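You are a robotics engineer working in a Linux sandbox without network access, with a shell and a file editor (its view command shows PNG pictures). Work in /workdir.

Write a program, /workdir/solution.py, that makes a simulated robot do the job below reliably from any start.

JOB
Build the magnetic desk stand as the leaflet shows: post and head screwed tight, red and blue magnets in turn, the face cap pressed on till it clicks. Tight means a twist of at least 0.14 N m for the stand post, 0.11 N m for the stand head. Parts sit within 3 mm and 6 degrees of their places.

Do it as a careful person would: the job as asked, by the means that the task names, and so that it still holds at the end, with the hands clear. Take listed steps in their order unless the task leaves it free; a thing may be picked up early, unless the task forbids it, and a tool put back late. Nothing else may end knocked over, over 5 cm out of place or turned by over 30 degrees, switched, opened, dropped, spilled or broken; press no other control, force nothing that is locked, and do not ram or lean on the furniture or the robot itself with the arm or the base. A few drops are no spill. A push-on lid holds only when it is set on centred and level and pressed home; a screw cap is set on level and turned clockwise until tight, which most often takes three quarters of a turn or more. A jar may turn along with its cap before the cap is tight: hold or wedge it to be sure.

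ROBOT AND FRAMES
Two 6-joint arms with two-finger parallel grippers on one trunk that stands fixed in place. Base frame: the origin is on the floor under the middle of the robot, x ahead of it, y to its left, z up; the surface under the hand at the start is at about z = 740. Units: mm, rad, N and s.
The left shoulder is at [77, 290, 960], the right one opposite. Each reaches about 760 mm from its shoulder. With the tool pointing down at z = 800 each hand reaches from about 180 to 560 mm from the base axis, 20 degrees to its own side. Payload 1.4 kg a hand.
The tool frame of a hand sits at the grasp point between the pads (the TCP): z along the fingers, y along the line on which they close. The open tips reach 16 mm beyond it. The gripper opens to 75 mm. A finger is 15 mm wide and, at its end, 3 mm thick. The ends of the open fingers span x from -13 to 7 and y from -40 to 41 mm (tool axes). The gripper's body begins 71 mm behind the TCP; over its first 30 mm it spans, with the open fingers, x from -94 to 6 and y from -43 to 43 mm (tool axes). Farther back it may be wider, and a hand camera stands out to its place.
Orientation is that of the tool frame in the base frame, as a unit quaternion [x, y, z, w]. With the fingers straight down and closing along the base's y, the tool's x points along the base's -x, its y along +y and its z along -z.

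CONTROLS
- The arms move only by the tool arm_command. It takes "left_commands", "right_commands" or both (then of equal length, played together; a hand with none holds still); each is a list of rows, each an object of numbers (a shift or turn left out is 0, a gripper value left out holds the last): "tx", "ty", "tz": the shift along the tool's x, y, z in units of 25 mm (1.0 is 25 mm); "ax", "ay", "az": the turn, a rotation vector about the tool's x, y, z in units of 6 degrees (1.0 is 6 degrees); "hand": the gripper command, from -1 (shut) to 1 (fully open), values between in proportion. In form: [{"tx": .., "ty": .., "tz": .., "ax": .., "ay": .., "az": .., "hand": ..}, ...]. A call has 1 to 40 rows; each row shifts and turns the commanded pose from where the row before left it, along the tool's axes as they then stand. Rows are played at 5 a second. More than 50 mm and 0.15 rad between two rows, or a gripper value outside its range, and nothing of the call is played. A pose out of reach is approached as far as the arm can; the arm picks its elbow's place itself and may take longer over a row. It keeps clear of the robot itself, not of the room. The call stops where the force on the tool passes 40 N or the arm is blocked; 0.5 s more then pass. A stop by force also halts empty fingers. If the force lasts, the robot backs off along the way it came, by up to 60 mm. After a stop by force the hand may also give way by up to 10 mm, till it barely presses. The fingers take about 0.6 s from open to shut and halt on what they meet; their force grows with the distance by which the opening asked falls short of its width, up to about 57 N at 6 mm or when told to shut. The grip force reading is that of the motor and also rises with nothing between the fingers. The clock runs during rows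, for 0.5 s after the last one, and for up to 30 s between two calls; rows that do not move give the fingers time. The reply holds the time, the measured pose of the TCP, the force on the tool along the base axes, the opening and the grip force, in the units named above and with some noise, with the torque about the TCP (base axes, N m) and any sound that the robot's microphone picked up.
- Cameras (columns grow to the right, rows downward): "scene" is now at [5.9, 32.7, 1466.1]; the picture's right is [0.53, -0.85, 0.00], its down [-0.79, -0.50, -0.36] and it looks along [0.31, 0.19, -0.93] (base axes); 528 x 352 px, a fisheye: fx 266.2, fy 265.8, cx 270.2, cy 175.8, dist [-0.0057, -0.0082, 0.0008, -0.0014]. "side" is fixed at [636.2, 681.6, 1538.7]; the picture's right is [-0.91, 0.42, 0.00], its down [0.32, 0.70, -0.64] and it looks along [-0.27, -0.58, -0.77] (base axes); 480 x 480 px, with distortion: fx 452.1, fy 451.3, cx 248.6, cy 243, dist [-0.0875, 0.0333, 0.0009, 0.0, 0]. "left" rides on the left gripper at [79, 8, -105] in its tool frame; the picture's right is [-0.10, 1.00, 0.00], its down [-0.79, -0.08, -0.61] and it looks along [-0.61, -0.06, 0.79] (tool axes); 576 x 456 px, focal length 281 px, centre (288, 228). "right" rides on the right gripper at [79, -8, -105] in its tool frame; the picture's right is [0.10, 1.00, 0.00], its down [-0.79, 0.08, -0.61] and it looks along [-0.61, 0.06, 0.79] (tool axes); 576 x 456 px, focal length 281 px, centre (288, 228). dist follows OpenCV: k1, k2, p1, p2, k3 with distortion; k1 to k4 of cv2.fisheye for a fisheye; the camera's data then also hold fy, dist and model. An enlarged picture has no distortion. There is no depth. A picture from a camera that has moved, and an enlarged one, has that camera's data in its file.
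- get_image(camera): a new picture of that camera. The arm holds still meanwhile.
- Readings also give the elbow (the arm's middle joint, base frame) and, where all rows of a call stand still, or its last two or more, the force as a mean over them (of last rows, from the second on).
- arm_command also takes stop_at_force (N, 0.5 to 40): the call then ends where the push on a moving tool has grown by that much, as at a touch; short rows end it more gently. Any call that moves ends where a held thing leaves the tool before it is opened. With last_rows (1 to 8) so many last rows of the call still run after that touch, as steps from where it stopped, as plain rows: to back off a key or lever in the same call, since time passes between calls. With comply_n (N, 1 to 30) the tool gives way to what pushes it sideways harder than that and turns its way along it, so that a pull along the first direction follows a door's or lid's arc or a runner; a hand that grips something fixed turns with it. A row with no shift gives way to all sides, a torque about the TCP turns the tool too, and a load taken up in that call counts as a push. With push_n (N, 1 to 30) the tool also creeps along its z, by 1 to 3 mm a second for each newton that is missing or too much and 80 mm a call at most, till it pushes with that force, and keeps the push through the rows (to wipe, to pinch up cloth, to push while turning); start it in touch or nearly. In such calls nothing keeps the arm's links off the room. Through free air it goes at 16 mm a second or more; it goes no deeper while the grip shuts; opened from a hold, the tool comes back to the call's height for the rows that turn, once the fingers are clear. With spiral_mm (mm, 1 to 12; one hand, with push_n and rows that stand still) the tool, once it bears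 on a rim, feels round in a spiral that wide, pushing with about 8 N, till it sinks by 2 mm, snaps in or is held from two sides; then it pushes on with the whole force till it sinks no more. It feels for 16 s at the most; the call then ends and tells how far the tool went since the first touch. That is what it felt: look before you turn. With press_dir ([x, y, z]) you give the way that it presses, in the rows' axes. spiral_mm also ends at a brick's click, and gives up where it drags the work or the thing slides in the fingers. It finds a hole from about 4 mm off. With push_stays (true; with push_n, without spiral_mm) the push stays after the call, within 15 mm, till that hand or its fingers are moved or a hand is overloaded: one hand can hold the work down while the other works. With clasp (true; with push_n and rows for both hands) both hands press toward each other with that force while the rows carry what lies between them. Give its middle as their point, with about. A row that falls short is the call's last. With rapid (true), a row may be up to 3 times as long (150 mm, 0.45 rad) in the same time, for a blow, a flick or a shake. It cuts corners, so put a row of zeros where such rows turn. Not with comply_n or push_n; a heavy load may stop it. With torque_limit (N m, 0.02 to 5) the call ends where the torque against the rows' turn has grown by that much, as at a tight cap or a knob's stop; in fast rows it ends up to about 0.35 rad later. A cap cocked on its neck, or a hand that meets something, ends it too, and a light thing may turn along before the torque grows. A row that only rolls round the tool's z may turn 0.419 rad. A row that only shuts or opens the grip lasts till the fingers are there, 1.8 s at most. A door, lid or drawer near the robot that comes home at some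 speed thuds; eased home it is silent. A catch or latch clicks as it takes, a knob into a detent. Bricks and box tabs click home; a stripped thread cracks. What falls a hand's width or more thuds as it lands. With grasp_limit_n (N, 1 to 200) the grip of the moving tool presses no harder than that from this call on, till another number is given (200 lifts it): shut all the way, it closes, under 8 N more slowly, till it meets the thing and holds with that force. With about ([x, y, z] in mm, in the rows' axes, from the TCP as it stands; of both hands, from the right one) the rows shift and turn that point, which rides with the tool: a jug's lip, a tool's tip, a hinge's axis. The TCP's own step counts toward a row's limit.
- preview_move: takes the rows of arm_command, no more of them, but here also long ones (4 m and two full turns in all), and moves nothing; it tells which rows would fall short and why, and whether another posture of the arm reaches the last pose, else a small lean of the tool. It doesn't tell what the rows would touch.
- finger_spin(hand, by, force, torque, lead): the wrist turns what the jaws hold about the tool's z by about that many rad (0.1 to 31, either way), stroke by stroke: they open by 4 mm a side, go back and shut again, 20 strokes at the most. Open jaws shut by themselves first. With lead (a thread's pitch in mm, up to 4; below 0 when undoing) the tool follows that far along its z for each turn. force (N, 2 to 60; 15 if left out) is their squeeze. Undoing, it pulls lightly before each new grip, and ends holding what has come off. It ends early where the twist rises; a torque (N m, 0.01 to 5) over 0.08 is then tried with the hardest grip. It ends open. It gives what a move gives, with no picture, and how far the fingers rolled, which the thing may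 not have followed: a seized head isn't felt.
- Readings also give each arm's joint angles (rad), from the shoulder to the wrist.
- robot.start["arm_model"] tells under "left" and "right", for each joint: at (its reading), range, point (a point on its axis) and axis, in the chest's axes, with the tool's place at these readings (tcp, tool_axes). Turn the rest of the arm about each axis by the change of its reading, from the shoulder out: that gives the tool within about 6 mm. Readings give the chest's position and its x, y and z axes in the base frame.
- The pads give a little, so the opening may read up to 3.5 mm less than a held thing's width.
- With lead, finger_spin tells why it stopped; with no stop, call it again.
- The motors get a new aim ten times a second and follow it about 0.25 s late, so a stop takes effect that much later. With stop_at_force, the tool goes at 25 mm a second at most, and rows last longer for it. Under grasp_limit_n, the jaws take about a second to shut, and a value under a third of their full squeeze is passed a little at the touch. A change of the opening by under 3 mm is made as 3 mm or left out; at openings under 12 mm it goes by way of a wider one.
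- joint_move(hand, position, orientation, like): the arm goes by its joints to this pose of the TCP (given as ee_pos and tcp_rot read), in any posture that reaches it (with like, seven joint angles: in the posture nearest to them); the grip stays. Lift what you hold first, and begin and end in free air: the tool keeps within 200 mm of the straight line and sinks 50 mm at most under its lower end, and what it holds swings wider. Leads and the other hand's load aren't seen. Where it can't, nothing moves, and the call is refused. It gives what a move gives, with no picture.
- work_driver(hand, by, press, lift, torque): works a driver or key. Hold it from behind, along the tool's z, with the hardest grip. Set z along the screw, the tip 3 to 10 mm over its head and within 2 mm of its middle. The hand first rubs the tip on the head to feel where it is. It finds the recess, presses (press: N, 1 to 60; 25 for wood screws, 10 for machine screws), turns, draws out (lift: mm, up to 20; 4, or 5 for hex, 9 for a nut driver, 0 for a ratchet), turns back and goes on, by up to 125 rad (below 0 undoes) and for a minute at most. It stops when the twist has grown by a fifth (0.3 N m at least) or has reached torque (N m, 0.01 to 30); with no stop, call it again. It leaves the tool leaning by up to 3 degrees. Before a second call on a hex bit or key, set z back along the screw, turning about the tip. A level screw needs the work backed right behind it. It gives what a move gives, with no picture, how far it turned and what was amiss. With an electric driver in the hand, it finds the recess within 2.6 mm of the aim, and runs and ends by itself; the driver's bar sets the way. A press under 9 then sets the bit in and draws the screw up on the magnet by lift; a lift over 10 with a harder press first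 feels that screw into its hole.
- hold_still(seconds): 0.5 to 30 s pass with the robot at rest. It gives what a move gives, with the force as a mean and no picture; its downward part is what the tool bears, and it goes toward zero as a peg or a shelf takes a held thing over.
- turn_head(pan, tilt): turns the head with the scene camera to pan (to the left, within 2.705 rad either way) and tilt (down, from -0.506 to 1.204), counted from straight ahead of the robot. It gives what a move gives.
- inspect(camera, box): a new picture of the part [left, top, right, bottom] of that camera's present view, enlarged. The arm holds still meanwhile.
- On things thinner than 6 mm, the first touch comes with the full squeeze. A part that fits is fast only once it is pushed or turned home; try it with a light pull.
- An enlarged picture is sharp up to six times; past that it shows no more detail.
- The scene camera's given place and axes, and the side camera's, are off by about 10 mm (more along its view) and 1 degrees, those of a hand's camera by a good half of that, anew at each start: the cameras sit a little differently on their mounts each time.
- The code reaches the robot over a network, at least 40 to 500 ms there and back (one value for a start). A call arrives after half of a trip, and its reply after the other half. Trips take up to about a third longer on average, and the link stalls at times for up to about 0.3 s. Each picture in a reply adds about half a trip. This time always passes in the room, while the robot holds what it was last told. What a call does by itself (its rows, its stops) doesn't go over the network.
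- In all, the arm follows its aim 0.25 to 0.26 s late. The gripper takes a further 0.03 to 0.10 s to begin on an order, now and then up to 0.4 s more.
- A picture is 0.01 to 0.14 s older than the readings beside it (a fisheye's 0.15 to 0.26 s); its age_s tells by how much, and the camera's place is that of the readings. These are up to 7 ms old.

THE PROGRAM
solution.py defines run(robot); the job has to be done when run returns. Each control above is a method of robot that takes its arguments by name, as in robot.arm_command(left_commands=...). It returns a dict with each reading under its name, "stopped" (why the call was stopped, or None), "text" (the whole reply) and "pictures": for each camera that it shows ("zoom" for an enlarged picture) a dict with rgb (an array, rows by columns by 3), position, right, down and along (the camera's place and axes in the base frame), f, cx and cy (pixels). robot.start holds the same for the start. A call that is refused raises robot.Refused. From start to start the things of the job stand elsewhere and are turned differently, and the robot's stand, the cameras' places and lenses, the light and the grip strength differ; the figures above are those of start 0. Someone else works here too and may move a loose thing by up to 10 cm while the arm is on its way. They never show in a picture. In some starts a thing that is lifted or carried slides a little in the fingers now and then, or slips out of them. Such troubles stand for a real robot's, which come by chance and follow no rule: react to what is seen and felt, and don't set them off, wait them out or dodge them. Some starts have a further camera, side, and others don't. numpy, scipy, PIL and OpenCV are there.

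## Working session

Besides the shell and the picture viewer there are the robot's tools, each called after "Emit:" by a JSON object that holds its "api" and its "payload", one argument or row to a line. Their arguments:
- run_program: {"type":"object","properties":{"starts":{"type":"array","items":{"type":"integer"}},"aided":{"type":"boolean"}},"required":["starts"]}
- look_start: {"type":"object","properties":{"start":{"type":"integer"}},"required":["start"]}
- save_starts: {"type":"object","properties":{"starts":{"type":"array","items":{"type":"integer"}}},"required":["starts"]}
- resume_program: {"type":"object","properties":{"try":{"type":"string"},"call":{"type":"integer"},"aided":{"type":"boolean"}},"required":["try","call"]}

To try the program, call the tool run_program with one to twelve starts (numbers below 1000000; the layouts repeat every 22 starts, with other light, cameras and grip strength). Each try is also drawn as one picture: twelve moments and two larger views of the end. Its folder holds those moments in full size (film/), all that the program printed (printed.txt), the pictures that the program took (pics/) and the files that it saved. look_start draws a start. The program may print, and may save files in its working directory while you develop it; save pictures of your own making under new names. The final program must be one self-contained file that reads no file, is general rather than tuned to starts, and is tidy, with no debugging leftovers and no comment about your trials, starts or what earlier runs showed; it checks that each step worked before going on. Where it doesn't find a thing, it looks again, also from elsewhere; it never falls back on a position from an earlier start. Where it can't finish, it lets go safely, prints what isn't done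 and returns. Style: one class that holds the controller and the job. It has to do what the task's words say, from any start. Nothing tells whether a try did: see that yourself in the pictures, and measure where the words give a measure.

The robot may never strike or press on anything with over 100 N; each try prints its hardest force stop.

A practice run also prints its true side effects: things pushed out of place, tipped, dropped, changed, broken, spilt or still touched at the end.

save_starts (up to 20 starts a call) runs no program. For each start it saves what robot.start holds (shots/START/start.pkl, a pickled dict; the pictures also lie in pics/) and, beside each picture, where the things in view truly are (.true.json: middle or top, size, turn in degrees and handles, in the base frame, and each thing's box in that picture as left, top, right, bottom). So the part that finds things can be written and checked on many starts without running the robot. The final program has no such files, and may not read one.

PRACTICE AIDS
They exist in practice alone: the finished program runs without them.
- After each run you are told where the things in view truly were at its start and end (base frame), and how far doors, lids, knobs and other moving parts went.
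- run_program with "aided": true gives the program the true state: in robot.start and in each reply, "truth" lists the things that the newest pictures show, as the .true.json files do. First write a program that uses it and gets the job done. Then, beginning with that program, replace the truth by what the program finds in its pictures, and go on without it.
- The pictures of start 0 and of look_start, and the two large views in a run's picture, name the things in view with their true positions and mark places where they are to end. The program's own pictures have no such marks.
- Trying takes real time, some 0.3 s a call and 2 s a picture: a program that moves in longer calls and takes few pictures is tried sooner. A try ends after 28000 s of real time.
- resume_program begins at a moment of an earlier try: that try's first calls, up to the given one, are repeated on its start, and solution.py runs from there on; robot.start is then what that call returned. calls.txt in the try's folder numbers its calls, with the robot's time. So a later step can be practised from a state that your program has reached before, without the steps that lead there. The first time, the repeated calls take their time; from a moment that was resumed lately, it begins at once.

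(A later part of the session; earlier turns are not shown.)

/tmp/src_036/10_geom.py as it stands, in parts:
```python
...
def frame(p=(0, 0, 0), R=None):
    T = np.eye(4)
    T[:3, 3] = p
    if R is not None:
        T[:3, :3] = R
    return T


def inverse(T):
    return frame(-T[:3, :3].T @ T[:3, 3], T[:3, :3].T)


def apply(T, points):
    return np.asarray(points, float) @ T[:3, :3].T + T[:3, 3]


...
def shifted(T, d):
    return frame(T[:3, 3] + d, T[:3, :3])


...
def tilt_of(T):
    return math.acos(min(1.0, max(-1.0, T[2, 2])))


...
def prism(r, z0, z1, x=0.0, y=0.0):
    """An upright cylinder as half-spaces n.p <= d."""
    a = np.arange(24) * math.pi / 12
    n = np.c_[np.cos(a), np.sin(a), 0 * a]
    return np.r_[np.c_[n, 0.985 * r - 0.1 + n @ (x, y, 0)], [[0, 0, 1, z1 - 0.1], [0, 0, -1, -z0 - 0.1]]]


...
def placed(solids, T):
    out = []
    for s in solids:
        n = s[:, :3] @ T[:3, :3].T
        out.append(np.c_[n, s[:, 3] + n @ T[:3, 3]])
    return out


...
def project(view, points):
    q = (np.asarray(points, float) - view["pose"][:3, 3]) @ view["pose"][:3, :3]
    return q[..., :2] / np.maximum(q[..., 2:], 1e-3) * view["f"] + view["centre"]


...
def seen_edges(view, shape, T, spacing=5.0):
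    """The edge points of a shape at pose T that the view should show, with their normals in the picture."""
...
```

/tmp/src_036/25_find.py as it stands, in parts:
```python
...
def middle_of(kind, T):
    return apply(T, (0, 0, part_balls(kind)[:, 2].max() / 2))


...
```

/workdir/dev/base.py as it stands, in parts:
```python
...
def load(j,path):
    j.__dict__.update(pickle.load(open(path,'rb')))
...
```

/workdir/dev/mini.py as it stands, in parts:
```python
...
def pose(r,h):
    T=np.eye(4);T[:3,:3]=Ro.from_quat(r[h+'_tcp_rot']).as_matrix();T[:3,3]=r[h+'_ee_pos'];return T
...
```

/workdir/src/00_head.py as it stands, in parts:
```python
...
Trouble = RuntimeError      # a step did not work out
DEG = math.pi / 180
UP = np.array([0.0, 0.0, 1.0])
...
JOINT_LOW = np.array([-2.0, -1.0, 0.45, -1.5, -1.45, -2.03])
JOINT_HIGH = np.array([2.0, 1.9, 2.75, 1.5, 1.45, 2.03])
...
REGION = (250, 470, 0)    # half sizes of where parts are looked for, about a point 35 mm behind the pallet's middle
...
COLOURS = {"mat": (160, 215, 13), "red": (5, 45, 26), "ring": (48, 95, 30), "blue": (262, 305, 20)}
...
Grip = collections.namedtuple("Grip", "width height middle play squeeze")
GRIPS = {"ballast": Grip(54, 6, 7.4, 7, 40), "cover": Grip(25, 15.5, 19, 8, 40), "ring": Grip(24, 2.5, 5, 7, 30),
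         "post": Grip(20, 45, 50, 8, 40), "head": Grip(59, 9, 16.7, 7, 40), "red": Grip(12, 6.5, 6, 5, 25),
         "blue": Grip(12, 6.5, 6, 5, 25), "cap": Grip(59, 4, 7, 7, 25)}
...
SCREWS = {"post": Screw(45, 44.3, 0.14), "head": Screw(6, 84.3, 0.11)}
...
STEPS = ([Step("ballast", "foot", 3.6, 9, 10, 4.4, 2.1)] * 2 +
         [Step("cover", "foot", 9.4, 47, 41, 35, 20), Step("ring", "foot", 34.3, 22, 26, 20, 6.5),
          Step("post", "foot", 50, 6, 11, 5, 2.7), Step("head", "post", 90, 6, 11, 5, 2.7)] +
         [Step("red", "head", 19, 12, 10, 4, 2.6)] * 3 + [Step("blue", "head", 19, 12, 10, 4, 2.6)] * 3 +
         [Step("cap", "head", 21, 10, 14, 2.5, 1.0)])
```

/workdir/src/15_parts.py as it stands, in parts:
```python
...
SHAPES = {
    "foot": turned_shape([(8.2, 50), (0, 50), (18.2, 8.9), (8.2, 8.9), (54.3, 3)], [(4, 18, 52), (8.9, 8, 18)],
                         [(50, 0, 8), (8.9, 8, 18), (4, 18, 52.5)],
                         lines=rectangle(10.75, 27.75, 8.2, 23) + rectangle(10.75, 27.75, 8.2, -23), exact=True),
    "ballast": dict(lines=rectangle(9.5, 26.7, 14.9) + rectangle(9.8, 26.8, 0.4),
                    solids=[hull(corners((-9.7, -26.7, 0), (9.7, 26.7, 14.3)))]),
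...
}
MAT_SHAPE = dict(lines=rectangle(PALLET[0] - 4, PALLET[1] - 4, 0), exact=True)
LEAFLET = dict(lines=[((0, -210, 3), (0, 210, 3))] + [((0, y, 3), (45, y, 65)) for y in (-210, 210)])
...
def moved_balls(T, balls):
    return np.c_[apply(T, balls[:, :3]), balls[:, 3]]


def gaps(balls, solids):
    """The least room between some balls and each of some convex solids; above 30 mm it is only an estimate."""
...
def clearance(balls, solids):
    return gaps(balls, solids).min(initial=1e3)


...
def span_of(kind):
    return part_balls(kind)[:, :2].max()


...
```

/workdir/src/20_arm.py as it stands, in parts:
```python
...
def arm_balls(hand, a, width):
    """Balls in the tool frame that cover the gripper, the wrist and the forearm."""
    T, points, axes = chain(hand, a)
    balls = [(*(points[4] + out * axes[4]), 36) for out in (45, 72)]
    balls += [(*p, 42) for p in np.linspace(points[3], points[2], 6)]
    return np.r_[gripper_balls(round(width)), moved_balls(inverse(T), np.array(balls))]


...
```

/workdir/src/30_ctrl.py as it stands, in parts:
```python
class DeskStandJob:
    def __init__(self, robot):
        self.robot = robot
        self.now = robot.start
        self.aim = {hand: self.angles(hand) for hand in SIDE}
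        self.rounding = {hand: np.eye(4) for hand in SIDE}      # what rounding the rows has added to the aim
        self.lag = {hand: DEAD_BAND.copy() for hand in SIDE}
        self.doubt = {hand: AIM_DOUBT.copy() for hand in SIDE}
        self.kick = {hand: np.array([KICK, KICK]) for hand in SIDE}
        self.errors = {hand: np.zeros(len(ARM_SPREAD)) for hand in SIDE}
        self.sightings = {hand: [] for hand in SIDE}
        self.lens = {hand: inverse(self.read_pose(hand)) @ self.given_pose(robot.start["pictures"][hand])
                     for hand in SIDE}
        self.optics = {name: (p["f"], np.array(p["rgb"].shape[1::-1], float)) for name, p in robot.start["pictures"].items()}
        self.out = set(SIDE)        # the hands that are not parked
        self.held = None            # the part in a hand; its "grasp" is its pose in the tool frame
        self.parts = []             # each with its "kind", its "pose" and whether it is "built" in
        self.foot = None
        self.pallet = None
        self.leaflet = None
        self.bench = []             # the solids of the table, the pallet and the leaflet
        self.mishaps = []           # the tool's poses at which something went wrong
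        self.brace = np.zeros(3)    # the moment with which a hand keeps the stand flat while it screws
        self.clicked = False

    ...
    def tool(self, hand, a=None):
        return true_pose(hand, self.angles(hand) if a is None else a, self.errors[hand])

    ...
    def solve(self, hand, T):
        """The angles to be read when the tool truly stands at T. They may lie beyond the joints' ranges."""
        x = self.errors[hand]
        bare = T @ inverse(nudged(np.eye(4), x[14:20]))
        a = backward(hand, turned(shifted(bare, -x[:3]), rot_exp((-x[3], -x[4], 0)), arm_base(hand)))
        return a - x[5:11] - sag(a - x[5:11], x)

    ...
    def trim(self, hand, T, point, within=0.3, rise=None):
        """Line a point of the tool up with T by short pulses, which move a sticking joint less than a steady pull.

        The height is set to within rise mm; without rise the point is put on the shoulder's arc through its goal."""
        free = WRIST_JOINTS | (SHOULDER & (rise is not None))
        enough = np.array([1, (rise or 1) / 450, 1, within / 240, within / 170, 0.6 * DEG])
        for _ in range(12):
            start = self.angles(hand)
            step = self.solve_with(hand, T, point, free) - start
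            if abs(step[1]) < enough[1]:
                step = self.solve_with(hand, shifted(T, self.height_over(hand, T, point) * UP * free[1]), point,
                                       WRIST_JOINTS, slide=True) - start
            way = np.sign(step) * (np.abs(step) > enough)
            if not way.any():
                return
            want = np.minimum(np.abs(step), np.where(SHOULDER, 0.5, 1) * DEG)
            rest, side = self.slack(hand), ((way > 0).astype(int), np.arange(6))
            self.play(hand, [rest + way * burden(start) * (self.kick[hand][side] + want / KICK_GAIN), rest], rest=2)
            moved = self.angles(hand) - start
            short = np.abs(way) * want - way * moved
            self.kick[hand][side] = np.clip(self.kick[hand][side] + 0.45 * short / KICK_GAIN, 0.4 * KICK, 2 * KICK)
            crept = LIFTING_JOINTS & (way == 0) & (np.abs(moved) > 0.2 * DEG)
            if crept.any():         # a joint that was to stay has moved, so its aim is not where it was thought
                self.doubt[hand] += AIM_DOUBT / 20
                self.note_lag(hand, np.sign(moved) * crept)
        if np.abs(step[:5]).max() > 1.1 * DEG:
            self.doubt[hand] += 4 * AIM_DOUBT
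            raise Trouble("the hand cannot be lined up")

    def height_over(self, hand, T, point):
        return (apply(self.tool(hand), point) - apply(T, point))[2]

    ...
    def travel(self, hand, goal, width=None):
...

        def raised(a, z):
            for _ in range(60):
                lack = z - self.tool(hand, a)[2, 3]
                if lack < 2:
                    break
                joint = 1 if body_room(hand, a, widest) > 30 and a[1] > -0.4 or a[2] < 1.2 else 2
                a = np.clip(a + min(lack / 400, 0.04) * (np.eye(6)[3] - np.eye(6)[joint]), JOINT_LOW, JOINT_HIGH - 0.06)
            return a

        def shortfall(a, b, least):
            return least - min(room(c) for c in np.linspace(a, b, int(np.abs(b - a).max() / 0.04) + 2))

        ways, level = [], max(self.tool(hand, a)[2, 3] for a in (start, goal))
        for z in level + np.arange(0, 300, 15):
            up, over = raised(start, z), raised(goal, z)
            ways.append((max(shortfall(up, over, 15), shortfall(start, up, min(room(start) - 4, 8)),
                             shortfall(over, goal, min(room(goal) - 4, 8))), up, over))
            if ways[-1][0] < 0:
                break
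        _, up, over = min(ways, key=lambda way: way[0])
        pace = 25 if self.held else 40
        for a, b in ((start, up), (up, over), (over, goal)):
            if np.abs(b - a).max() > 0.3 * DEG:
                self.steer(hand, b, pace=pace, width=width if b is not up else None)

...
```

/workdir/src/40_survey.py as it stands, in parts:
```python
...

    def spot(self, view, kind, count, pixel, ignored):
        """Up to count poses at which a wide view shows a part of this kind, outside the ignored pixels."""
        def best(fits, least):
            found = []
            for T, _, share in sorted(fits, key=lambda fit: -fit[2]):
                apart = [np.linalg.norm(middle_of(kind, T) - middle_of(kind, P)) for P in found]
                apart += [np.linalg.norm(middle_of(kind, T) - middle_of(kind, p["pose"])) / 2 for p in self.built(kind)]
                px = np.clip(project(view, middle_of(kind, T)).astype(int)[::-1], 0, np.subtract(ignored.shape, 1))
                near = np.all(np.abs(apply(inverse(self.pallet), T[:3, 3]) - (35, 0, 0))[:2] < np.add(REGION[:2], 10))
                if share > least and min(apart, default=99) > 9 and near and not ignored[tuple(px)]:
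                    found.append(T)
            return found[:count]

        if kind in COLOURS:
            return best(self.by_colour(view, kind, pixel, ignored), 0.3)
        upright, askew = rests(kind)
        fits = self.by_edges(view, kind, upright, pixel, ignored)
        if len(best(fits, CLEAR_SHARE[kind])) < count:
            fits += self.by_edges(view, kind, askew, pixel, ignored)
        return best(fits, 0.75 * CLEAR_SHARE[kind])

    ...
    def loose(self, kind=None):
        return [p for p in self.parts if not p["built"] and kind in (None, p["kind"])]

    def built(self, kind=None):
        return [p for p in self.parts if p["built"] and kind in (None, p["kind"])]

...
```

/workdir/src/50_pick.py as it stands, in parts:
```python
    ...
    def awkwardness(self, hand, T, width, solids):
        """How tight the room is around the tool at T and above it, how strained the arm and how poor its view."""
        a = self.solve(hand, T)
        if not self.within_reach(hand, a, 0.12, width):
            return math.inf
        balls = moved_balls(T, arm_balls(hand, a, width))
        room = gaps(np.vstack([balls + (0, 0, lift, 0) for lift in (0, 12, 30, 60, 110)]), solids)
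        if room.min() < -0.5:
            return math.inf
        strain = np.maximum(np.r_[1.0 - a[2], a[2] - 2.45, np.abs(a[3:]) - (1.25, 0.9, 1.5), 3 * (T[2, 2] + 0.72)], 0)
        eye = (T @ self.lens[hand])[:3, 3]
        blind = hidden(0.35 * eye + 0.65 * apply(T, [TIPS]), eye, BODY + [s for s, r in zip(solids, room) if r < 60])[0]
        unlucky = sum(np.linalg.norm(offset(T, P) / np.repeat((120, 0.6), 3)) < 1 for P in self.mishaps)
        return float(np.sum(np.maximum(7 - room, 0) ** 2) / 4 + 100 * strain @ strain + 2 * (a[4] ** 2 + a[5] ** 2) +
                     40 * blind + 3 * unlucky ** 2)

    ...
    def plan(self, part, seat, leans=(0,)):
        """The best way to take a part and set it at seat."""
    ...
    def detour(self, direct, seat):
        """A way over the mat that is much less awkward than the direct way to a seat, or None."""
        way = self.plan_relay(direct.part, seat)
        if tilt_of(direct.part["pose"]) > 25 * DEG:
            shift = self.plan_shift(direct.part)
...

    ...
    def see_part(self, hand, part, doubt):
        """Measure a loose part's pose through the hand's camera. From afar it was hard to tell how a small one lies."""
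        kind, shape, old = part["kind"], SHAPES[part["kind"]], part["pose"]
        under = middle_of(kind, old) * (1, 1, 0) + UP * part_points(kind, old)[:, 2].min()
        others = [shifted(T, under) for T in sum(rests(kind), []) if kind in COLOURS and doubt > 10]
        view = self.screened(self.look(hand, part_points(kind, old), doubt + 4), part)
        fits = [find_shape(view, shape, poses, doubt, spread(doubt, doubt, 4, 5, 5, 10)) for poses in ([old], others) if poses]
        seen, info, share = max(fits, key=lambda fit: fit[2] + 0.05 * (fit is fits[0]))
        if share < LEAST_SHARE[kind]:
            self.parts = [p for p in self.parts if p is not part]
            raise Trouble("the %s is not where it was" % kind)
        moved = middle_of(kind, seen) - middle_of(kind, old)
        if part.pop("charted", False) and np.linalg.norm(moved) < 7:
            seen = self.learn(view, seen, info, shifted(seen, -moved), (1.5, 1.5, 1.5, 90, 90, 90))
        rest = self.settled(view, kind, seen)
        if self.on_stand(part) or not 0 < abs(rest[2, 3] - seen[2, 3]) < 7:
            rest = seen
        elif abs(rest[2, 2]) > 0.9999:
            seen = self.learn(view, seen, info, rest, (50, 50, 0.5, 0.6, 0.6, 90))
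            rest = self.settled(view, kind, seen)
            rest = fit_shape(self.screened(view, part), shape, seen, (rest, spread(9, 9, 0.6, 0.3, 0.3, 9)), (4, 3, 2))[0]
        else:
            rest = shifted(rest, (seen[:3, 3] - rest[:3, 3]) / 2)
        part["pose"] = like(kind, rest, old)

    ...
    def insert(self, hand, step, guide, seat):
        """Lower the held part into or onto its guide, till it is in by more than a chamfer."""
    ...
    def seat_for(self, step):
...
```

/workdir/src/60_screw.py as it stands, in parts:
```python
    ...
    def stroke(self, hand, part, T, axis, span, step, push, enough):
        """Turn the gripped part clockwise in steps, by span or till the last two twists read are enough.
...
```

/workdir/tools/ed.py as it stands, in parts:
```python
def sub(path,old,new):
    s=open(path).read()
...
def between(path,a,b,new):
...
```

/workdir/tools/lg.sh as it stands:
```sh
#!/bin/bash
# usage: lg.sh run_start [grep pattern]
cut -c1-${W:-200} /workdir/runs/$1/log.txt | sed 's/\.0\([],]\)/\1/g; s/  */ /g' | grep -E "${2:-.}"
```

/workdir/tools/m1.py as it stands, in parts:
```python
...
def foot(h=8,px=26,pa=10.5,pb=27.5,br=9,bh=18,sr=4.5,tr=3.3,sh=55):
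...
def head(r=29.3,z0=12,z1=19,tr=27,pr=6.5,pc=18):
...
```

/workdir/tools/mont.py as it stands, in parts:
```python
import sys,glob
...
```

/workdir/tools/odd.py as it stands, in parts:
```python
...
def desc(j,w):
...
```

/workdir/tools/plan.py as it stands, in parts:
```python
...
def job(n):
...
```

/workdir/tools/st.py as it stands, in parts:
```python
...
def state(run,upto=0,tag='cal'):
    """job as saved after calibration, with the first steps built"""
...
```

```bash
cd /workdir && cat > /tmp/b.py <<'E'
import sys;sys.path.insert(0,'/workdir/tools')
from st import *
run='038_start31'
W=pickle.load(open('/workdir/runs/%s/wr.pkl'%run,'rb'))
calls=[l for l in open('/workdir/runs/%s/calls.txt'%run)]
idx=[i+1 for i,l in enumerate(calls) if 'arm_command' in l]
print(len(W),len(idx))
j=state(run,12)
d=np.array([433.36,40.11,0])-j.foot['pose'][:3,3]*(1,1,0)
for p in j.built():p['pose']=shifted(p['pose'],d)
np.set_printoptions(precision=2,suppress=True,linewidth=200)
S=[s for p in j.built() for s in placed(SHAPES[p['kind']]['solids'],p['pose'])]
prev=None
for n,w in zip(idx,W):
    if 937<n<972:
        h,a=w[0],w[2]
        B=arm_balls(h,a,73)
        def room(a):
            b=moved_balls(j.tool(h,a),arm_balls(h,a,73));c=np.array([clearance(x[None],S) for x in b]);i=c.argmin();return round(c[i],1),arm_balls(h,a,73)[i].round()
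        path=min((room(c) for c in np.linspace(prev,a,12)),key=lambda r:r[0]) if prev is not None else None
        print(n,h,a/DEG,j.tool(h,a)[:3,3],w[3],room(a),path)
        prev=a
E
python3 /tmp/b.py; ls runs/038_start31/film runs/038_start31 | head -40
```

```text
813 813
938 left [-13.59  42.28  55.8   77.   -30.61 -70.43] [472.73  62.82 981.24] [-5.1, 0.7, -1.2] (np.float64(44.6), array([-4., 39., 16.,  0.])) None
939 left [-13.63  63.11  56.12  55.02 -30.69 -70.48] [523.85  50.14 813.64] [0.4, -0.3, 0.4] (np.float64(12.8), array([  82.,    8., -108.,   16.])) (np.float64(6.7), array([ 7., 39., 16.,  0.]))
941 left [-13.64  63.05  56.01  55.04 -30.58 -70.48] [524.45  50.12 814.45] [2.6, -0.1, 0.5] (np.float64(13.5), array([  82.,    8., -108.,   16.])) (np.float64(12.8), array([  82.,    8., -108.,   16.]))
942 left [-13.64  63.06  56.    55.04 -30.59 -70.48] [524.47  50.11 814.42] [1.9, -0.3, 0.4] (np.float64(13.4), array([  82.,    8., -108.,   16.])) (np.float64(13.4), array([  82.,    8., -108.,   16.]))
943 left [-13.6   58.37  55.94  58.24 -30.6  -71.29] [524.53  49.93 854.12] [2.4, 0.3, -0.2] (np.float64(30.6), array([  7.,  52., -32.,   4.])) (np.float64(13.4), array([  82.,    8., -108.,   16.]))
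944 left [-13.55  41.81  56.07  74.29 -30.6  -71.21] [481.37  60.62 984.31] [2.3, -0.4, 0.7] (np.float64(46.2), array([-4., 39., 16.,  0.])) (np.float64(12.0), array([ 7., 39., 16.,  0.]))
945 left [ 50.18  -0.54 104.66  75.68   0.     0.16] [215.13 468.01 983.29] [2.2, 0.9, 0.5] (np.float64(307.4), array([  82.,   -8., -108.,   16.])) (np.float64(46.2), array([-4., 39., 16.,  0.]))
952 left [-26.41  37.5   53.28  73.26  -6.5    8.83] [460.17  70.9  983.81] [-3.1, 0.6, -1.9] (np.float64(53.0), array([ 7., 36., 16.,  0.])) (np.float64(53.0), array([ 7., 36., 16.,  0.]))
953 left [-26.02  60.28  55.56  51.66  -6.28   8.48] [510.81  50.34 794.68] [0.0, -0.4, -1.1] (np.float64(1.2), array([  -6.,  -36., -117.,   12.])) (np.float64(-1.2), array([  7., -52., -32.,   4.]))
955 left [-26.08  60.28  55.58  51.67  -6.29   8.47] [510.42  49.91 794.58] [0.2, -0.3, 0.0] (np.float64(0.9), array([  -6.,  -36., -117.,   12.])) (np.float64(0.9), array([  -6.,  -36., -117.,   12.]))
956 left [-26.12  60.27  55.58  51.68  -6.3    8.48] [510.22  49.52 794.66] [0.1, -1.0, -0.1] (np.float64(0.7), array([  -6.,  -36., -117.,   12.])) (np.float64(0.7), array([  -6.,  -36., -117.,   12.]))
957 left [-26.    55.88  55.49  55.1   -6.41   8.48] [507.96  51.2  831.51] [0.4, 0.5, -0.6] (np.float64(2.2), array([  7., -61., -58.,   4.])) (np.float64(0.7), array([  -6.,  -36., -117.,   12.]))
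958 left [-26.1   37.01  54.6   74.99  -6.4    8.48] [450.9   78.59 980.52] [-0.3, 0.5, -1.3] (np.float64(53.2), array([-1., 36., 16.,  0.])) (np.float64(-1.2), array([  7., -52., -32.,   4.]))
959 left [ 49.89   0.11 104.01  75.81   0.42  -0.28] [217.01 469.67 983.42] [1.8, 2.2, 1.4] (np.float64(308.6), array([  82.,   -8., -108.,   16.])) (np.float64(53.2), array([-1., 36., 16.,  0.]))
966 left [-26.67  36.8   54.48  72.19  -6.58   8.51] [459.18  68.59 983.83] [-3.0, 2.2, -1.4] (np.float64(53.0), array([ 7., 36., 16.,  0.])) (np.float64(53.0), array([ 7., 36., 16.,  0.]))
967 left [-26.21  58.12  55.81  51.22  -6.52   8.82] [515.49  45.31 812.26] [-0.1, 0.2, 0.9] (np.float64(4.8), array([  28.,   -8., -120.,   16.])) (np.float64(2.2), array([  7., -58., -45.,   4.]))
969 left [-26.21  58.04  55.82  51.2   -6.51   8.71] [515.68  45.2  812.9 ] [2.2, -0.6, 0.7] (np.float64(4.9), array([  28.,   -8., -120.,   16.])) (np.float64(4.8), array([  28.,   -8., -120.,   16.]))
970 left [-26.21  58.04  55.82  51.2   -6.51   8.71] [515.68  45.2  812.9 ] [2.5, -1.3, 0.8] (np.float64(4.9), array([  28.,   -8., -120.,   16.])) (np.float64(4.9), array([  28.,   -8., -120.,   16.]))
971 left [-26.16  53.97  55.68  54.35  -6.52   8.6 ] [512.73  46.77 847.31] [0.4, -0.4, -1.9] (np.float64(4.3), array([  7., -61., -58.,   4.])) (np.float64(4.3), array([  7., -61., -58.,   4.]))
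runs/038_start31:
calls.txt
film
film.png
log.txt
pics
printed.txt
solution.py
state_cal.pkl
v
wr.pkl

runs/038_start31/film:
00_0s.png
01_57s.png
02_148s.png
03_232s.png
04_359s.png
05_690s.png
06_852s.png
07_1157s.png
08_1426s.png
09_1759s.png
10_1939s.png
11_1998s.png
```

```bash
cd /workdir && python3 tools/mont.py 3 560 runs/038_start31/v/150.jpg runs/038_start31/v/151.jpg runs/038_start31/v/153.jpg runs/038_start31/v/154.jpg runs/038_start31/v/156.jpg runs/038_start31/v/157.jpg
```

```text
(no output)
```

View /workdir/v/m.png

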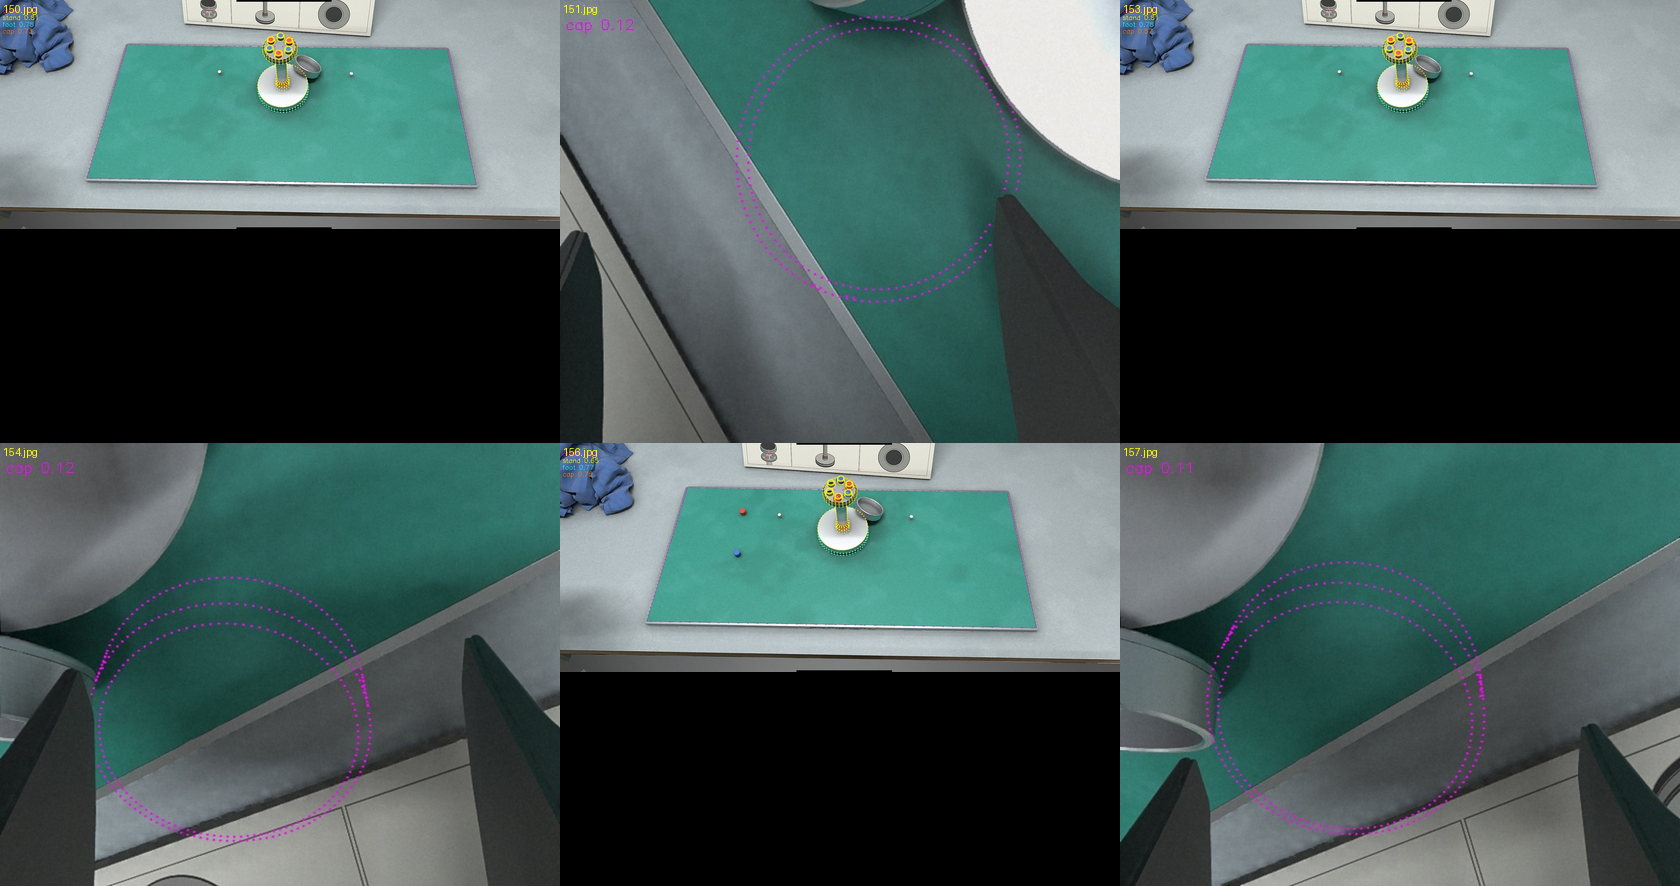

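```bash
cd /workdir && cat > tools/near.py <<'E'
"""least room between the arm and the built head while it is not working on it"""
import sys,re,glob;sys.path.insert(0,'/workdir/tools')
from st import *
np.set_printoptions(precision=1,suppress=True,linewidth=200)
for path in sum([sorted(glob.glob('/workdir/runs/%s*'%a)) for a in sys.argv[1:]],[]):
    run=path.split('/')[-1]
    try:W=pickle.load(open(path+'/wr.pkl','rb'));j=state(run,6)
    except Exception as e:print(run,e);continue
    idx=[i+1 for i,l in enumerate(open(path+'/calls.txt')) if 'arm_command' in l]
    if len(idx)!=len(W):print(run,'count',len(idx),len(W));continue
    L=open(path+'/log.txt').read().split('\n');foot=None;spans=[];start=None
    for l in L:
        m=re.match(r'SITS.*foot \[ *([-\d.]+) +([-\d.]+)',l)
        if m:foot=np.array([float(m[1]),float(m[2]),0])
        m=re.match(r' stroke.* at \[ *([-\d.]+) +([-\d.]+)',l)
        if m:foot=np.array([float(m[1]),float(m[2]),0])
        m=re.match(r'BUILT (\d+) .*# (\d+)',l)
        if m and int(m[1])>=5:start=int(m[2])
        m=re.match(r'PICK (\w+).*# (\d+)',l)
        if m and start:spans.append((m[1],start+1,int(m[2])+1,foot));start=None
    out=[]
    for k,a,b,f in spans:
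        p=j.built('head')[0];P=frame(f+p['pose'][2,3]*UP);S=placed(SHAPES['head']['solids']+[prism(24,19,31),prism(10,-84,0)],P)
        best=99;prev=None
        for n,w in zip(idx,W):
            if a<=n<=b:
                h=w[0]
                if prev is not None and prev[0]==h:
                    for c in np.linspace(prev[2],w[2],8):
                        if np.hypot(*(j.tool(h,c)[:2,3]-f[:2]))>45:best=min(best,clearance(moved_balls(j.tool(h,c),arm_balls(h,c,73 if k=='cap' else 40)),S))
                prev=w
        out.append('%s %d'%(k[0],best))
    print(run,' '.join(out))
E
python3 tools/near.py 034 035 036 037 038
```

```text
034_start0 r 32 r 60 r 6 b 30 b 30 b 52 c 32
034_start10 count 1084 1082
034_start12 r 55 r 52 r 44 b 60 b 45 b 57 c 58
034_start2 
034_start6 r 22 r 30 r 99 b 59 b 59
035_start10 count 866 865
035_start14 r 53 r 99 r 99 b 99 b 57
035_start2 
035_start20 r 46 r 58 r -2 b 48 b 78 b 25 c 54
035_start5 r 24 r 57
036_start10 count 714 713
036_start24 r 31 r 31 r 4 b 30 b 45 b 37 c 31
036_start27 r 77 r 58 r 30 b 37 b 30 b 50 c 99
036_start36 r 48 r 99 r 99 b 99 b 99 b 16 c 59
036_start37 r 19 r 57 r 11 b 73 b 99 b 99 c 60
037_start28 r 16 r 30 r 99 b 59 b 99 b 61 c 60
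037_start30 r 21 r 30 r 30 b 31 b 32 b 31 c 43
037_start33 count 1081 1079
037_start35 r 30 r 49 r 63 b 31 b 31 b 9 c 60
037_start38 r 32 r 99 r 30 b 11 b 52 b 50 c 47
038_start25 r 99 r 3 r 9 b 50 b 30 b 99 c 99
038_start26 
038_start31 r 2 r 30 r 99 b 30 b 94 b 29 c 50
038_start39 r 35 r 30 r 50 b 31 b 30 b 9 c 57
038_start45 r 30 r 30 r 5 b 30 b 31 b 31 c 51
```

```bash
cd /workdir && cat tools/plan.py | head -30; ls runs/*/state_cal.pkl | sed 's/runs.//; s/.state_cal.pkl//' | awk -F'_start' '{l[$2%22]=$0} END{for(k in l)print k,l[k]}' | sort -n | tr '\n' ' '; cat tools/odd.py
```

```text
import sys,time;sys.path.insert(0,'/workdir/tools')
from vis import *
exec(compile(''.join(open(f).read() for f in sorted(glob.glob('/workdir/src/[3-8]*.py'))),'ctrl','exec'))
KIND={'stand foot':'foot','ballast weight':'ballast','foot cover':'cover','trim ring':'ring','stand post':'post','stand head':'head','red magnet':'red','blue magnet':'blue','face cap':'cap'}
class R:pass
def job(n):
    r=R();r.start=pickle.load(open('shots/%d/start.pkl'%n,'rb'));j=DeskStandJob(r);j.out={'left'}
    for t in truth(n):
        c=np.array(t['centre'])
        if 'pallet' in t['name']:j.pallet=frame((c[0],c[1],MAT))
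        if t['name'] in KIND:
            k=KIND[t['name']];yaw=t['yaw']*DEG+(math.pi/2 if k in('ballast','foot') else 0)
            T=frame((c[0],c[1],t['foot_top_z'][0]),rot_z(yaw))
            if 5<t['tilt']<175:T=shifted(resting(k,rot_z(yaw)@rot_y(90*DEG if t['tilt']>80 else 0)),(c[0],c[1],TABLE if k in COLOURS or k=='head' else MAT))
            j.parts.append(dict(kind=k,pose=T,built=k=='foot'))
    j.foot=next(p for p in j.parts if p['kind']=='foot')
    boxes=(((-210,-900,-300),(700,900,-12)),((-150,-350,-12),(150,350,0)))
    j.bench=[PLATFORM]+[hull(apply(j.pallet,corners(*b))) for b in boxes]+[prism(4,MAT,MAT+11,*apply(j.pallet,p)[:2]) for p in PEGS]
    j.leaflet=apply(j.pallet@frame((215,30,-12)),LEAFLET_BULK);j.bench.append(hull(j.leaflet))
    return j
if __name__=='__main__':
  for n in map(int,sys.argv[1:]):
    j=job(n);out=[];t0=time.time()
    for step in STEPS:
        g,seat=j.seat_for(step)
        ws=[j.plan(p,g['pose']@seat) for p in j.loose(step.kind)]
        if not ws:out.append(step.kind+' MISSING');continue
        w=min(ws,key=lambda w:w.cost);p=w.part
        out.append('%s %s'%(step.kind[:3],'%s%d c%.0f'%(w.hand[0],round(w.pitch/DEG),w.cost) if w.hand else 'INF')+(str((p['pose'][:2,3]-j.foot['pose'][:2,3]).astype(int)) if w.cost>30 else ''))
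        if w.hand:j.out={w.hand}
0 034_start0 1 038_start45 2 036_start24 3 038_start25 4 038_start26 5 036_start27 6 037_start28 7 030_start7 8 037_start30 9 038_start31 10 036_start10 11 037_start33 12 034_start12 13 037_start35 14 036_start36 15 036_start37 16 037_start38 17 038_start39 20 035_start20 21 030_start21 import sys;sys.path.insert(0,'/workdir/tools')
from st import *
def desc(j,w):
    if w is None or w.hand is None:return 'None'
    f=lambda T:'%s y%d p%d c%s'%(T[:2,3].astype(int),heading(np.cross(T[:3,1],UP))/DEG,math.degrees(math.atan2(np.cross(T[:3,1],UP)@T[:3,2],-T[2,2])),why(j,w.hand,T,GRIPS[w.part['kind']].width+10,j.obstacles([w.part])))
    return 'c%.0f %s: %s -> %s'%(w.cost,w.hand,f(w.pose@w.hold),f(w.goal@w.hold))
def trial(j,p,tag=''):
    step=next(s for s in STEPS if s.kind==p['kind']);g,seat=j.seat_for(step);seat=g['pose']@seat
    print('==',tag,p['kind'],p['pose'][:3,3].round(),'tilt %d'%(tilt_of(p['pose'])/DEG))
    for k in range(4):
        t=time.time();w=j.plan(p,seat);w.cost<AWKWARD or 1
        d=w.cost>AWKWARD and j.detour(w,seat)
        if not d:print('  direct',desc(j,w),flush=True);break
        print('  detour',desc(j,d),'%.0fs'%(time.time()-t),flush=True);p['pose']=d.rest

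CAL=[pickle.load(open(f,'rb')) for f in sorted(glob.glob('/workdir/runs/03[4-9]*/state_cal.pkl'))]
CALN=[int(f.split('start')[1].split('/')[0]) for f in sorted(glob.glob('/workdir/runs/03[4-9]*/state_cal.pkl'))]
def oddjob(n,c,kind):
    j=job(n);j.errors=CAL[c]['errors'];j.lens=CAL[c]['lens']
    d=CAL[c]['pallet'][:3,3]-job(CALN[c]%22).pallet[:3,3]
    T=[t for t in truth(n) if t['name'] in KIND]
    for p,t in zip(j.parts,T):
        k=p['kind'];ctr=np.array(t['centre'])
        if 80<t['tilt']<100:p['pose']=shifted(resting(k,rot_z((t['yaw']-90)*DEG)@rot_y(90*DEG)),(*ctr[:2],TABLE))
        elif 5<t['tilt']<80:
            o=(ctr-j.pallet[:3,3])[:2]/PALLET;a=heading(o*(np.abs(o)==np.abs(o).max()))
            p['pose']=shifted(resting(k,rot_z(a)@rot_y(t['tilt']*DEG)),(*ctr[:2],TABLE))
        p['pose']=shifted(p['pose'],d)
    j.pallet=shifted(j.pallet,d);j.bench=j.bench[:1]+placed(j.bench[1:],frame(d))
    for step in STEPS:
        p=min(j.loose(step.kind),key=lambda p:tilt_of(p['pose']))
        if step.kind==kind and (tilt_of(p['pose'])>.1 or len(j.loose(kind))==1):return j,p
        g,seat=j.seat_for(step);p['built']=True;p['pose']=shifted(g['pose']@seat,-5.7*UP*(step.kind in SCREWS))@frame(R=rot_z(c*17*DEG*(step.kind=='head')))
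if __name__=='__main__':
    for a in sys.argv[2:]:
        n,kind=a.split(':')
        for c in eval(sys.argv[1]):trial(*oddjob(int(n),c,kind),'%s cal%d'%(n,c))
```

```bash
cd /workdir && rm -rf /tmp/src_038 && cp -r src /tmp/src_038 && cat > /tmp/e.py <<'E'
import sys;sys.path.insert(0,'/workdir/tools')
from ed import *
C='src/30_ctrl.py';P='src/50_pick.py';S='src/40_survey.py';J='src/70_job.py';H='src/00_head.py'
sub(C,'''            short = np.abs(way) * want - way * moved
''','''            if way[1] > 0 and moved[1] > 0.1 * DEG and self.height_over(hand, self.tool(hand, start), point) > -0.2:
                T = shifted(T, self.height_over(hand, T, point) * UP)       # the tool stands on something
            short = np.abs(way) * want - way * moved
''')
sub(C,'''        def raised(a, z):
            for _ in range(60):''','''        def plumb(a, z):
            T = self.tool(hand, a)
            return np.clip(self.solve(hand, shifted(T, (z - T[2, 3]) * UP)), JOINT_LOW + 0.06, JOINT_HIGH - 0.06)

        def swung(a, z):
            for _ in range(60):''')
sub(C,'''        for z in level + np.arange(0, 300, 15):
            up, over = raised(start, z), raised(goal, z)
            ways.append((max(shortfall(up, over, 15), shortfall(start, up, min(room(start) - 4, 8)),
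                             shortfall(over, goal, min(room(goal) - 4, 8))), up, over))
''','''        for leave, arrive, z in itertools.product((swung, plumb), (swung, plumb), level + np.arange(0, 300, 15)):
            up, over = leave(start, z), arrive(goal, z)
            ways.append((max(shortfall(up, over, 15), shortfall(start, up, min(room(start) - 3, 12)),
                             shortfall(over, goal, min(room(goal) - 3, 12))), up, over))
''')
sub(C,'''        self.brace = np.zeros(3)''','''        self.misses = []            # the parts that were not where they seemed to be
        self.brace = np.zeros(3)''')
sub(P,'''        balls = moved_balls(T, arm_balls(hand, a, width))
        room = gaps(''','''        for head in self.built("head"):
            if np.linalg.norm((T - head["pose"])[:2, 3]) > 40:
                solids = solids + placed([BERTH], head["pose"])
        balls = moved_balls(T, arm_balls(hand, a, width))
        room = gaps(''')
sub('src/15_parts.py','''MAT_SHAPE =''','''BERTH = prism(34, 10, 36)       # kept free around the head, since a touch up there tips the stand
MAT_SHAPE =''')
sub(P,'''            self.parts = [p for p in self.parts if p is not part]
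            raise Trouble("the %s is not where''','''            self.parts = [p for p in self.parts if p is not part]
            self.misses.append(part)
            raise Trouble("the %s is not where''')
between(S,'''    def spot(self''','''        if kind in COLOURS:
            return best(''','''    def credible(self, view, kind, T, ignored):
        """Whether a fit lies where a part could, shows for the most part, and has not proved false twice."""
        middle = middle_of(kind, T)
        px = np.clip(project(view, middle).astype(int)[::-1], 0, np.subtract(ignored.shape, 1))
        near = np.all(np.abs(apply(inverse(self.pallet), middle) - (35, 0, 0))[:2] < np.add(REGION[:2], 10))
        shown, whole = (len(seen_edges(v, SHAPES[kind], T)[0]) for v in (view, {**view, "screens": []}))
        misses = [p for p in self.misses if p["kind"] == kind and np.linalg.norm(middle_of(kind, p["pose"]) - middle) < 15]
        return near and not ignored[tuple(px)] and shown > 0.45 * whole and len(misses) < 2

    def spot(self, view, kind, count, pixel, ignored):
        """Up to count poses at which a wide view shows a part of this kind, outside the ignored pixels."""
        def best(fits, least):
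            found = []
            for T, _, share in sorted(fits, key=lambda fit: -fit[2]):
                apart = [np.linalg.norm(middle_of(kind, T) - middle_of(kind, P)) for P in found]
                apart += [np.linalg.norm(middle_of(kind, T) - middle_of(kind, p["pose"])) / 2 for p in self.built(kind)]
                if share > least and min(apart, default=99) > 9 and self.credible(view, kind, T, ignored):
                    found.append(T)
            return found[:count]

''')
sub(J,"        self.mishaps = []\n","        self.mishaps, self.misses = [], []\n")
sub(H,'Grip(24, 2.5, 5, 7, 30)','Grip(24, 3, 5, 7, 30)')
E
python3 /tmp/e.py && cat > tools/allplan.py <<'E'
import sys;sys.path.insert(0,'/workdir/tools')
from st import *
for run in sys.argv[1:]:
    j=state(run,6);j.misses=[];out=[];t0=time.time()
    for step in STEPS[6:]:
        g,seat=j.seat_for(step);ws=[j.plan(p,g['pose']@seat) for p in j.loose(step.kind)]
        if not ws:out.append('MISSING');continue
        w=min(ws,key=lambda w:w.cost);p=w.part
        out.append('%s%.0f'%(step.kind[0],w.cost)+(str((p['pose'][:2,3]-j.foot['pose'][:2,3]).astype(int))+'t%d'%(tilt_of(p['pose'])/DEG) if w.cost>35 else ''))
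        p['built']=True;p['pose']=g['pose']@seat
    print(run,' '.join(out),'%.0fs'%(time.time()-t0),flush=True)
E
(python3 tools/allplan.py 034_start0 038_start45 036_start24 038_start25 038_start26 036_start27 037_start28 037_start30 038_start31 > /tmp/p1 2>&1 &  python3 tools/allplan.py 036_start10 037_start33 034_start12 037_start35 036_start36 036_start37 037_start38 038_start39 035_start20 > /tmp/p2 2>&1; wait; cat /tmp/p1 /tmp/p2)
```

```text
034_start0 r7 r12 r13 b20 b23 b26 c9 11s
038_start45 r7 r10 r12 b21 b23 b27 c12 12s
036_start24 r6 r7 r8 b20 b22 b24 c9 15s
038_start25 r10 r15 r22 b22 b24 b23 c7 12s
038_start26 r7 r11 r13 b21 b30 b24 c9 9s
036_start27 r6 r9 rinf[-212   83]t90 b20 b23 b22 c7 11s
037_start28 r14 r19 r75[-207   55]t90 b26 b57[  93 -192]t0 binf[-203  -55]t90 c125[ 127 -290]t16 8s
037_start30 r6 r6 r11 b20 b23 b22 c11 15s
038_start31 r8 r8 r10 b21 b23 b25 c6 12s
036_start10 r6 r8 r10 b21 b31 b48[-176  -30]t0 c4 10s
037_start33 r7 r6 r7 b20 b22 b24 c8 11s
034_start12 r14 r12 r12 b31 b32 b171[-206   16]t90 c24 9s
037_start35 r13 r22 r18 b21 b24 b57[125 -71]t0 c18 7s
036_start36 r7 r7 r18 b27 b22 binf[-211  -54]t90 c4 9s
036_start37 r7 r8 r10 b20 b29 binf[-206 -202]t90 c5 7s
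037_start38 r6 r7 r14 b21 b23 b31 c4 12s
038_start39 r7 r8 r10 b21 b23 b24 c9 13s
035_start20 r14 r14 r70[82 -3]t0 b23 b32 b27 c12 9s
```

```bash
cd /workdir && cat > /tmp/c.py <<'E'
import sys;sys.path.insert(0,'/workdir/tools')
from odd import *
for run,kind,at in (('035_start20','red',(82,-3)),('037_start35','blue',(125,-71))):
    j=state(run,6);j.misses=[]
    p=min(j.loose(kind),key=lambda p:np.linalg.norm(p['pose'][:2,3]-j.foot['pose'][:2,3]-at))
    step=next(s for s in STEPS if s.kind==p['kind']);g,seat=j.seat_for(step);seat=g['pose']@seat
    w=j.plan(p,seat);print(desc(j,w))
    for w in (w,j.detour(w,seat)):
      if w:
        T=w.pose@w.hold;a=j.solve(w.hand,T);B=moved_balls(T,arm_balls(w.hand,a,22))
        print(desc(j,w))
        for n,S in (('head',placed(SHAPES['head']['solids'],g['pose'])),('leaf',j.bench[-1:])):print(n,[round(clearance(B+(0,0,l,0),S),1) for l in (0,12,30,60,110)])
E
python3 /tmp/c.py; W=200 tools/lg.sh 035_start20 'PICK red'; W=200 tools/lg.sh 037_start35 'PICK blue'
```

```text
c70 left: [597   2] y-80 p50 c38 -> [526   1] y-29 p50 c10
c70 left: [597   2] y-80 p50 c38 -> [526   1] y-29 p50 c10
head [np.float64(4.3), np.float64(4.3), np.float64(4.7), np.float64(11.3), np.float64(20.4)]
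leaf [np.float64(77.6), np.float64(79.5), np.float64(39.5), np.float64(56.8), np.float64(85.6)]
c36 left: [597   2] y-80 p50 c38 -> [ 433 -160] y-50 p38 c0
head [np.float64(4.3), np.float64(4.3), np.float64(4.7), np.float64(11.3), np.float64(20.4)]
leaf [np.float64(77.6), np.float64(79.5), np.float64(39.5), np.float64(56.8), np.float64(85.6)]
c41 left: [637  36] y10 p45 c20 -> [522 130] y-30 p45 c4
c41 left: [637  36] y10 p45 c20 -> [522 130] y-30 p45 c4
head [np.float64(26.9), np.float64(21.7), np.float64(20.7), np.float64(20.7), np.float64(31.6)]
leaf [np.float64(33.6), np.float64(39.8), np.float64(50.2), np.float64(30.4), np.float64(59.1)]
c12 left: [637  36] y10 p45 c20 -> [452 292] y-9 p44 c0
head [np.float64(26.9), np.float64(21.7), np.float64(20.7), np.float64(20.7), np.float64(31.6)]
leaf [np.float64(33.6), np.float64(39.8), np.float64(50.2), np.float64(30.4), np.float64(59.1)]
PICK red left cost 16.16 pitch 30 lean 0 at [379. -29. 752.] calls 12 open 10.50 grasp [ 6.44 -0. 22.09] # 756
PICK red right cost 17.08 pitch 30 lean 0 at [ 436. -270. 752.] calls 9 open 10.90 grasp [ 6.15 0. 21.89] # 797
PICK red left cost 36.35 pitch 45 lean 0 at [600. -7. 752.] calls 20 open 10.50 grasp [14.95 -0. 22.74] # 843
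PICK blue left cost 21.57 pitch 25 lean 0 at [474. -48. 752.] calls 9 open 10.60 grasp [ 5.89 -0. 22.78] # 875
PICK blue left cost 27.31 pitch 25 lean 0 at [ 378. -155. 752.] calls 8 open 10.90 grasp [ 5.86 -0. 22.96] # 907
PICK blue left cost 19.61 pitch 45 lean 0 at [646. 38. 740.] calls 14 open 10.60 grasp [ 9.38 0. 21.59] # 944
PICK blue left cost 19.61 pitch 20 lean 0 at [461. 291. 752.] calls 9 open 10.60 grasp [ 5.01 0. 23.48] # 964
```

```bash
cd /workdir && cat > /tmp/d.py <<'E'
import sys;sys.path.insert(0,'/workdir/tools')
from odd import *
for n in range(22):
    j=job(n);j.misses=[];f=j.foot['pose'][:2,3]
    near=[p for p in j.loose() if p['kind'] in('red','blue','cap','head') and np.linalg.norm(p['pose'][:2,3]-f)<125+span_of(p['kind'])]
    for step in STEPS[:6]:
        g,seat=j.seat_for(step);p=j.loose(step.kind)[0]
        if step.kind=='head':hc=(p['pose'][:2,3]-f).astype(int),j.plan(p,g['pose']@seat).cost
        p['built']=True;p['pose']=shifted(g['pose']@seat,-5.7*UP*(step.kind in SCREWS))
    out=[]
    for p in near:
        if p['kind']=='head':out.append('head%s c%.0f'%hc);continue
        step=next(s for s in STEPS if s.kind==p['kind']);g,seat=j.seat_for(step);w=j.plan(p,g['pose']@seat)
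        T=w.pose@w.hold;B=moved_balls(T,arm_balls(w.hand,j.solve(w.hand,T),GRIPS[p['kind']].width+10))
        out.append('%s%s c%.0f room %.0f'%(p['kind'],(p['pose'][:2,3]-f).astype(int),w.cost,min(clearance(B+(0,0,l,0),placed(SHAPES['head']['solids'],g['pose'])) for l in (0,12,30,60,110))))
    print(n,f.astype(int),' | '.join(out),flush=True)
E
python3 /tmp/d.py
```

```text
0 [480  50] red[128  14] c15 room 20
1 [480 100] red[ 76 -76] c13 room 9
2 [430 100] red[12 76] c10 room 9
3 [480   0] red[ 28 -72] c22 room 13 | red[105  34] c11 room 14
4 [480  50] blue[ 75 -48] c15 room 11 | red[104  18] c11 room 12
5 [430  50] head[  -1 -152] c2
6 [580 100] head[  15 -124] c11
7 [480  50] red[ 70 -52] c15 room 10
8 [430 150] 
9 [430  50] red[ 36 -85] c8 room 11
10 [380  50] red[ 92 -20] c6 room 16
11 [430   0] 
12 [530   0] 
13 [530 100] 
14 [430   0] head[  -8 -144] c1
15 [430   0] red[107 -35] c8 room 20
16 [380   0] blue[ 99 -48] c7 room 23 | head[  66 -104] c1
17 [430 100] head[  35 -135] c1
18 [430   0] blue[92 63] c6 room 26
19 [480 100] 
20 [530   0] red[84 -4] c63 room 6 | head[ -54 -133] c7
21 [530 -50] blue[ 22 -80] c20 room 6
```

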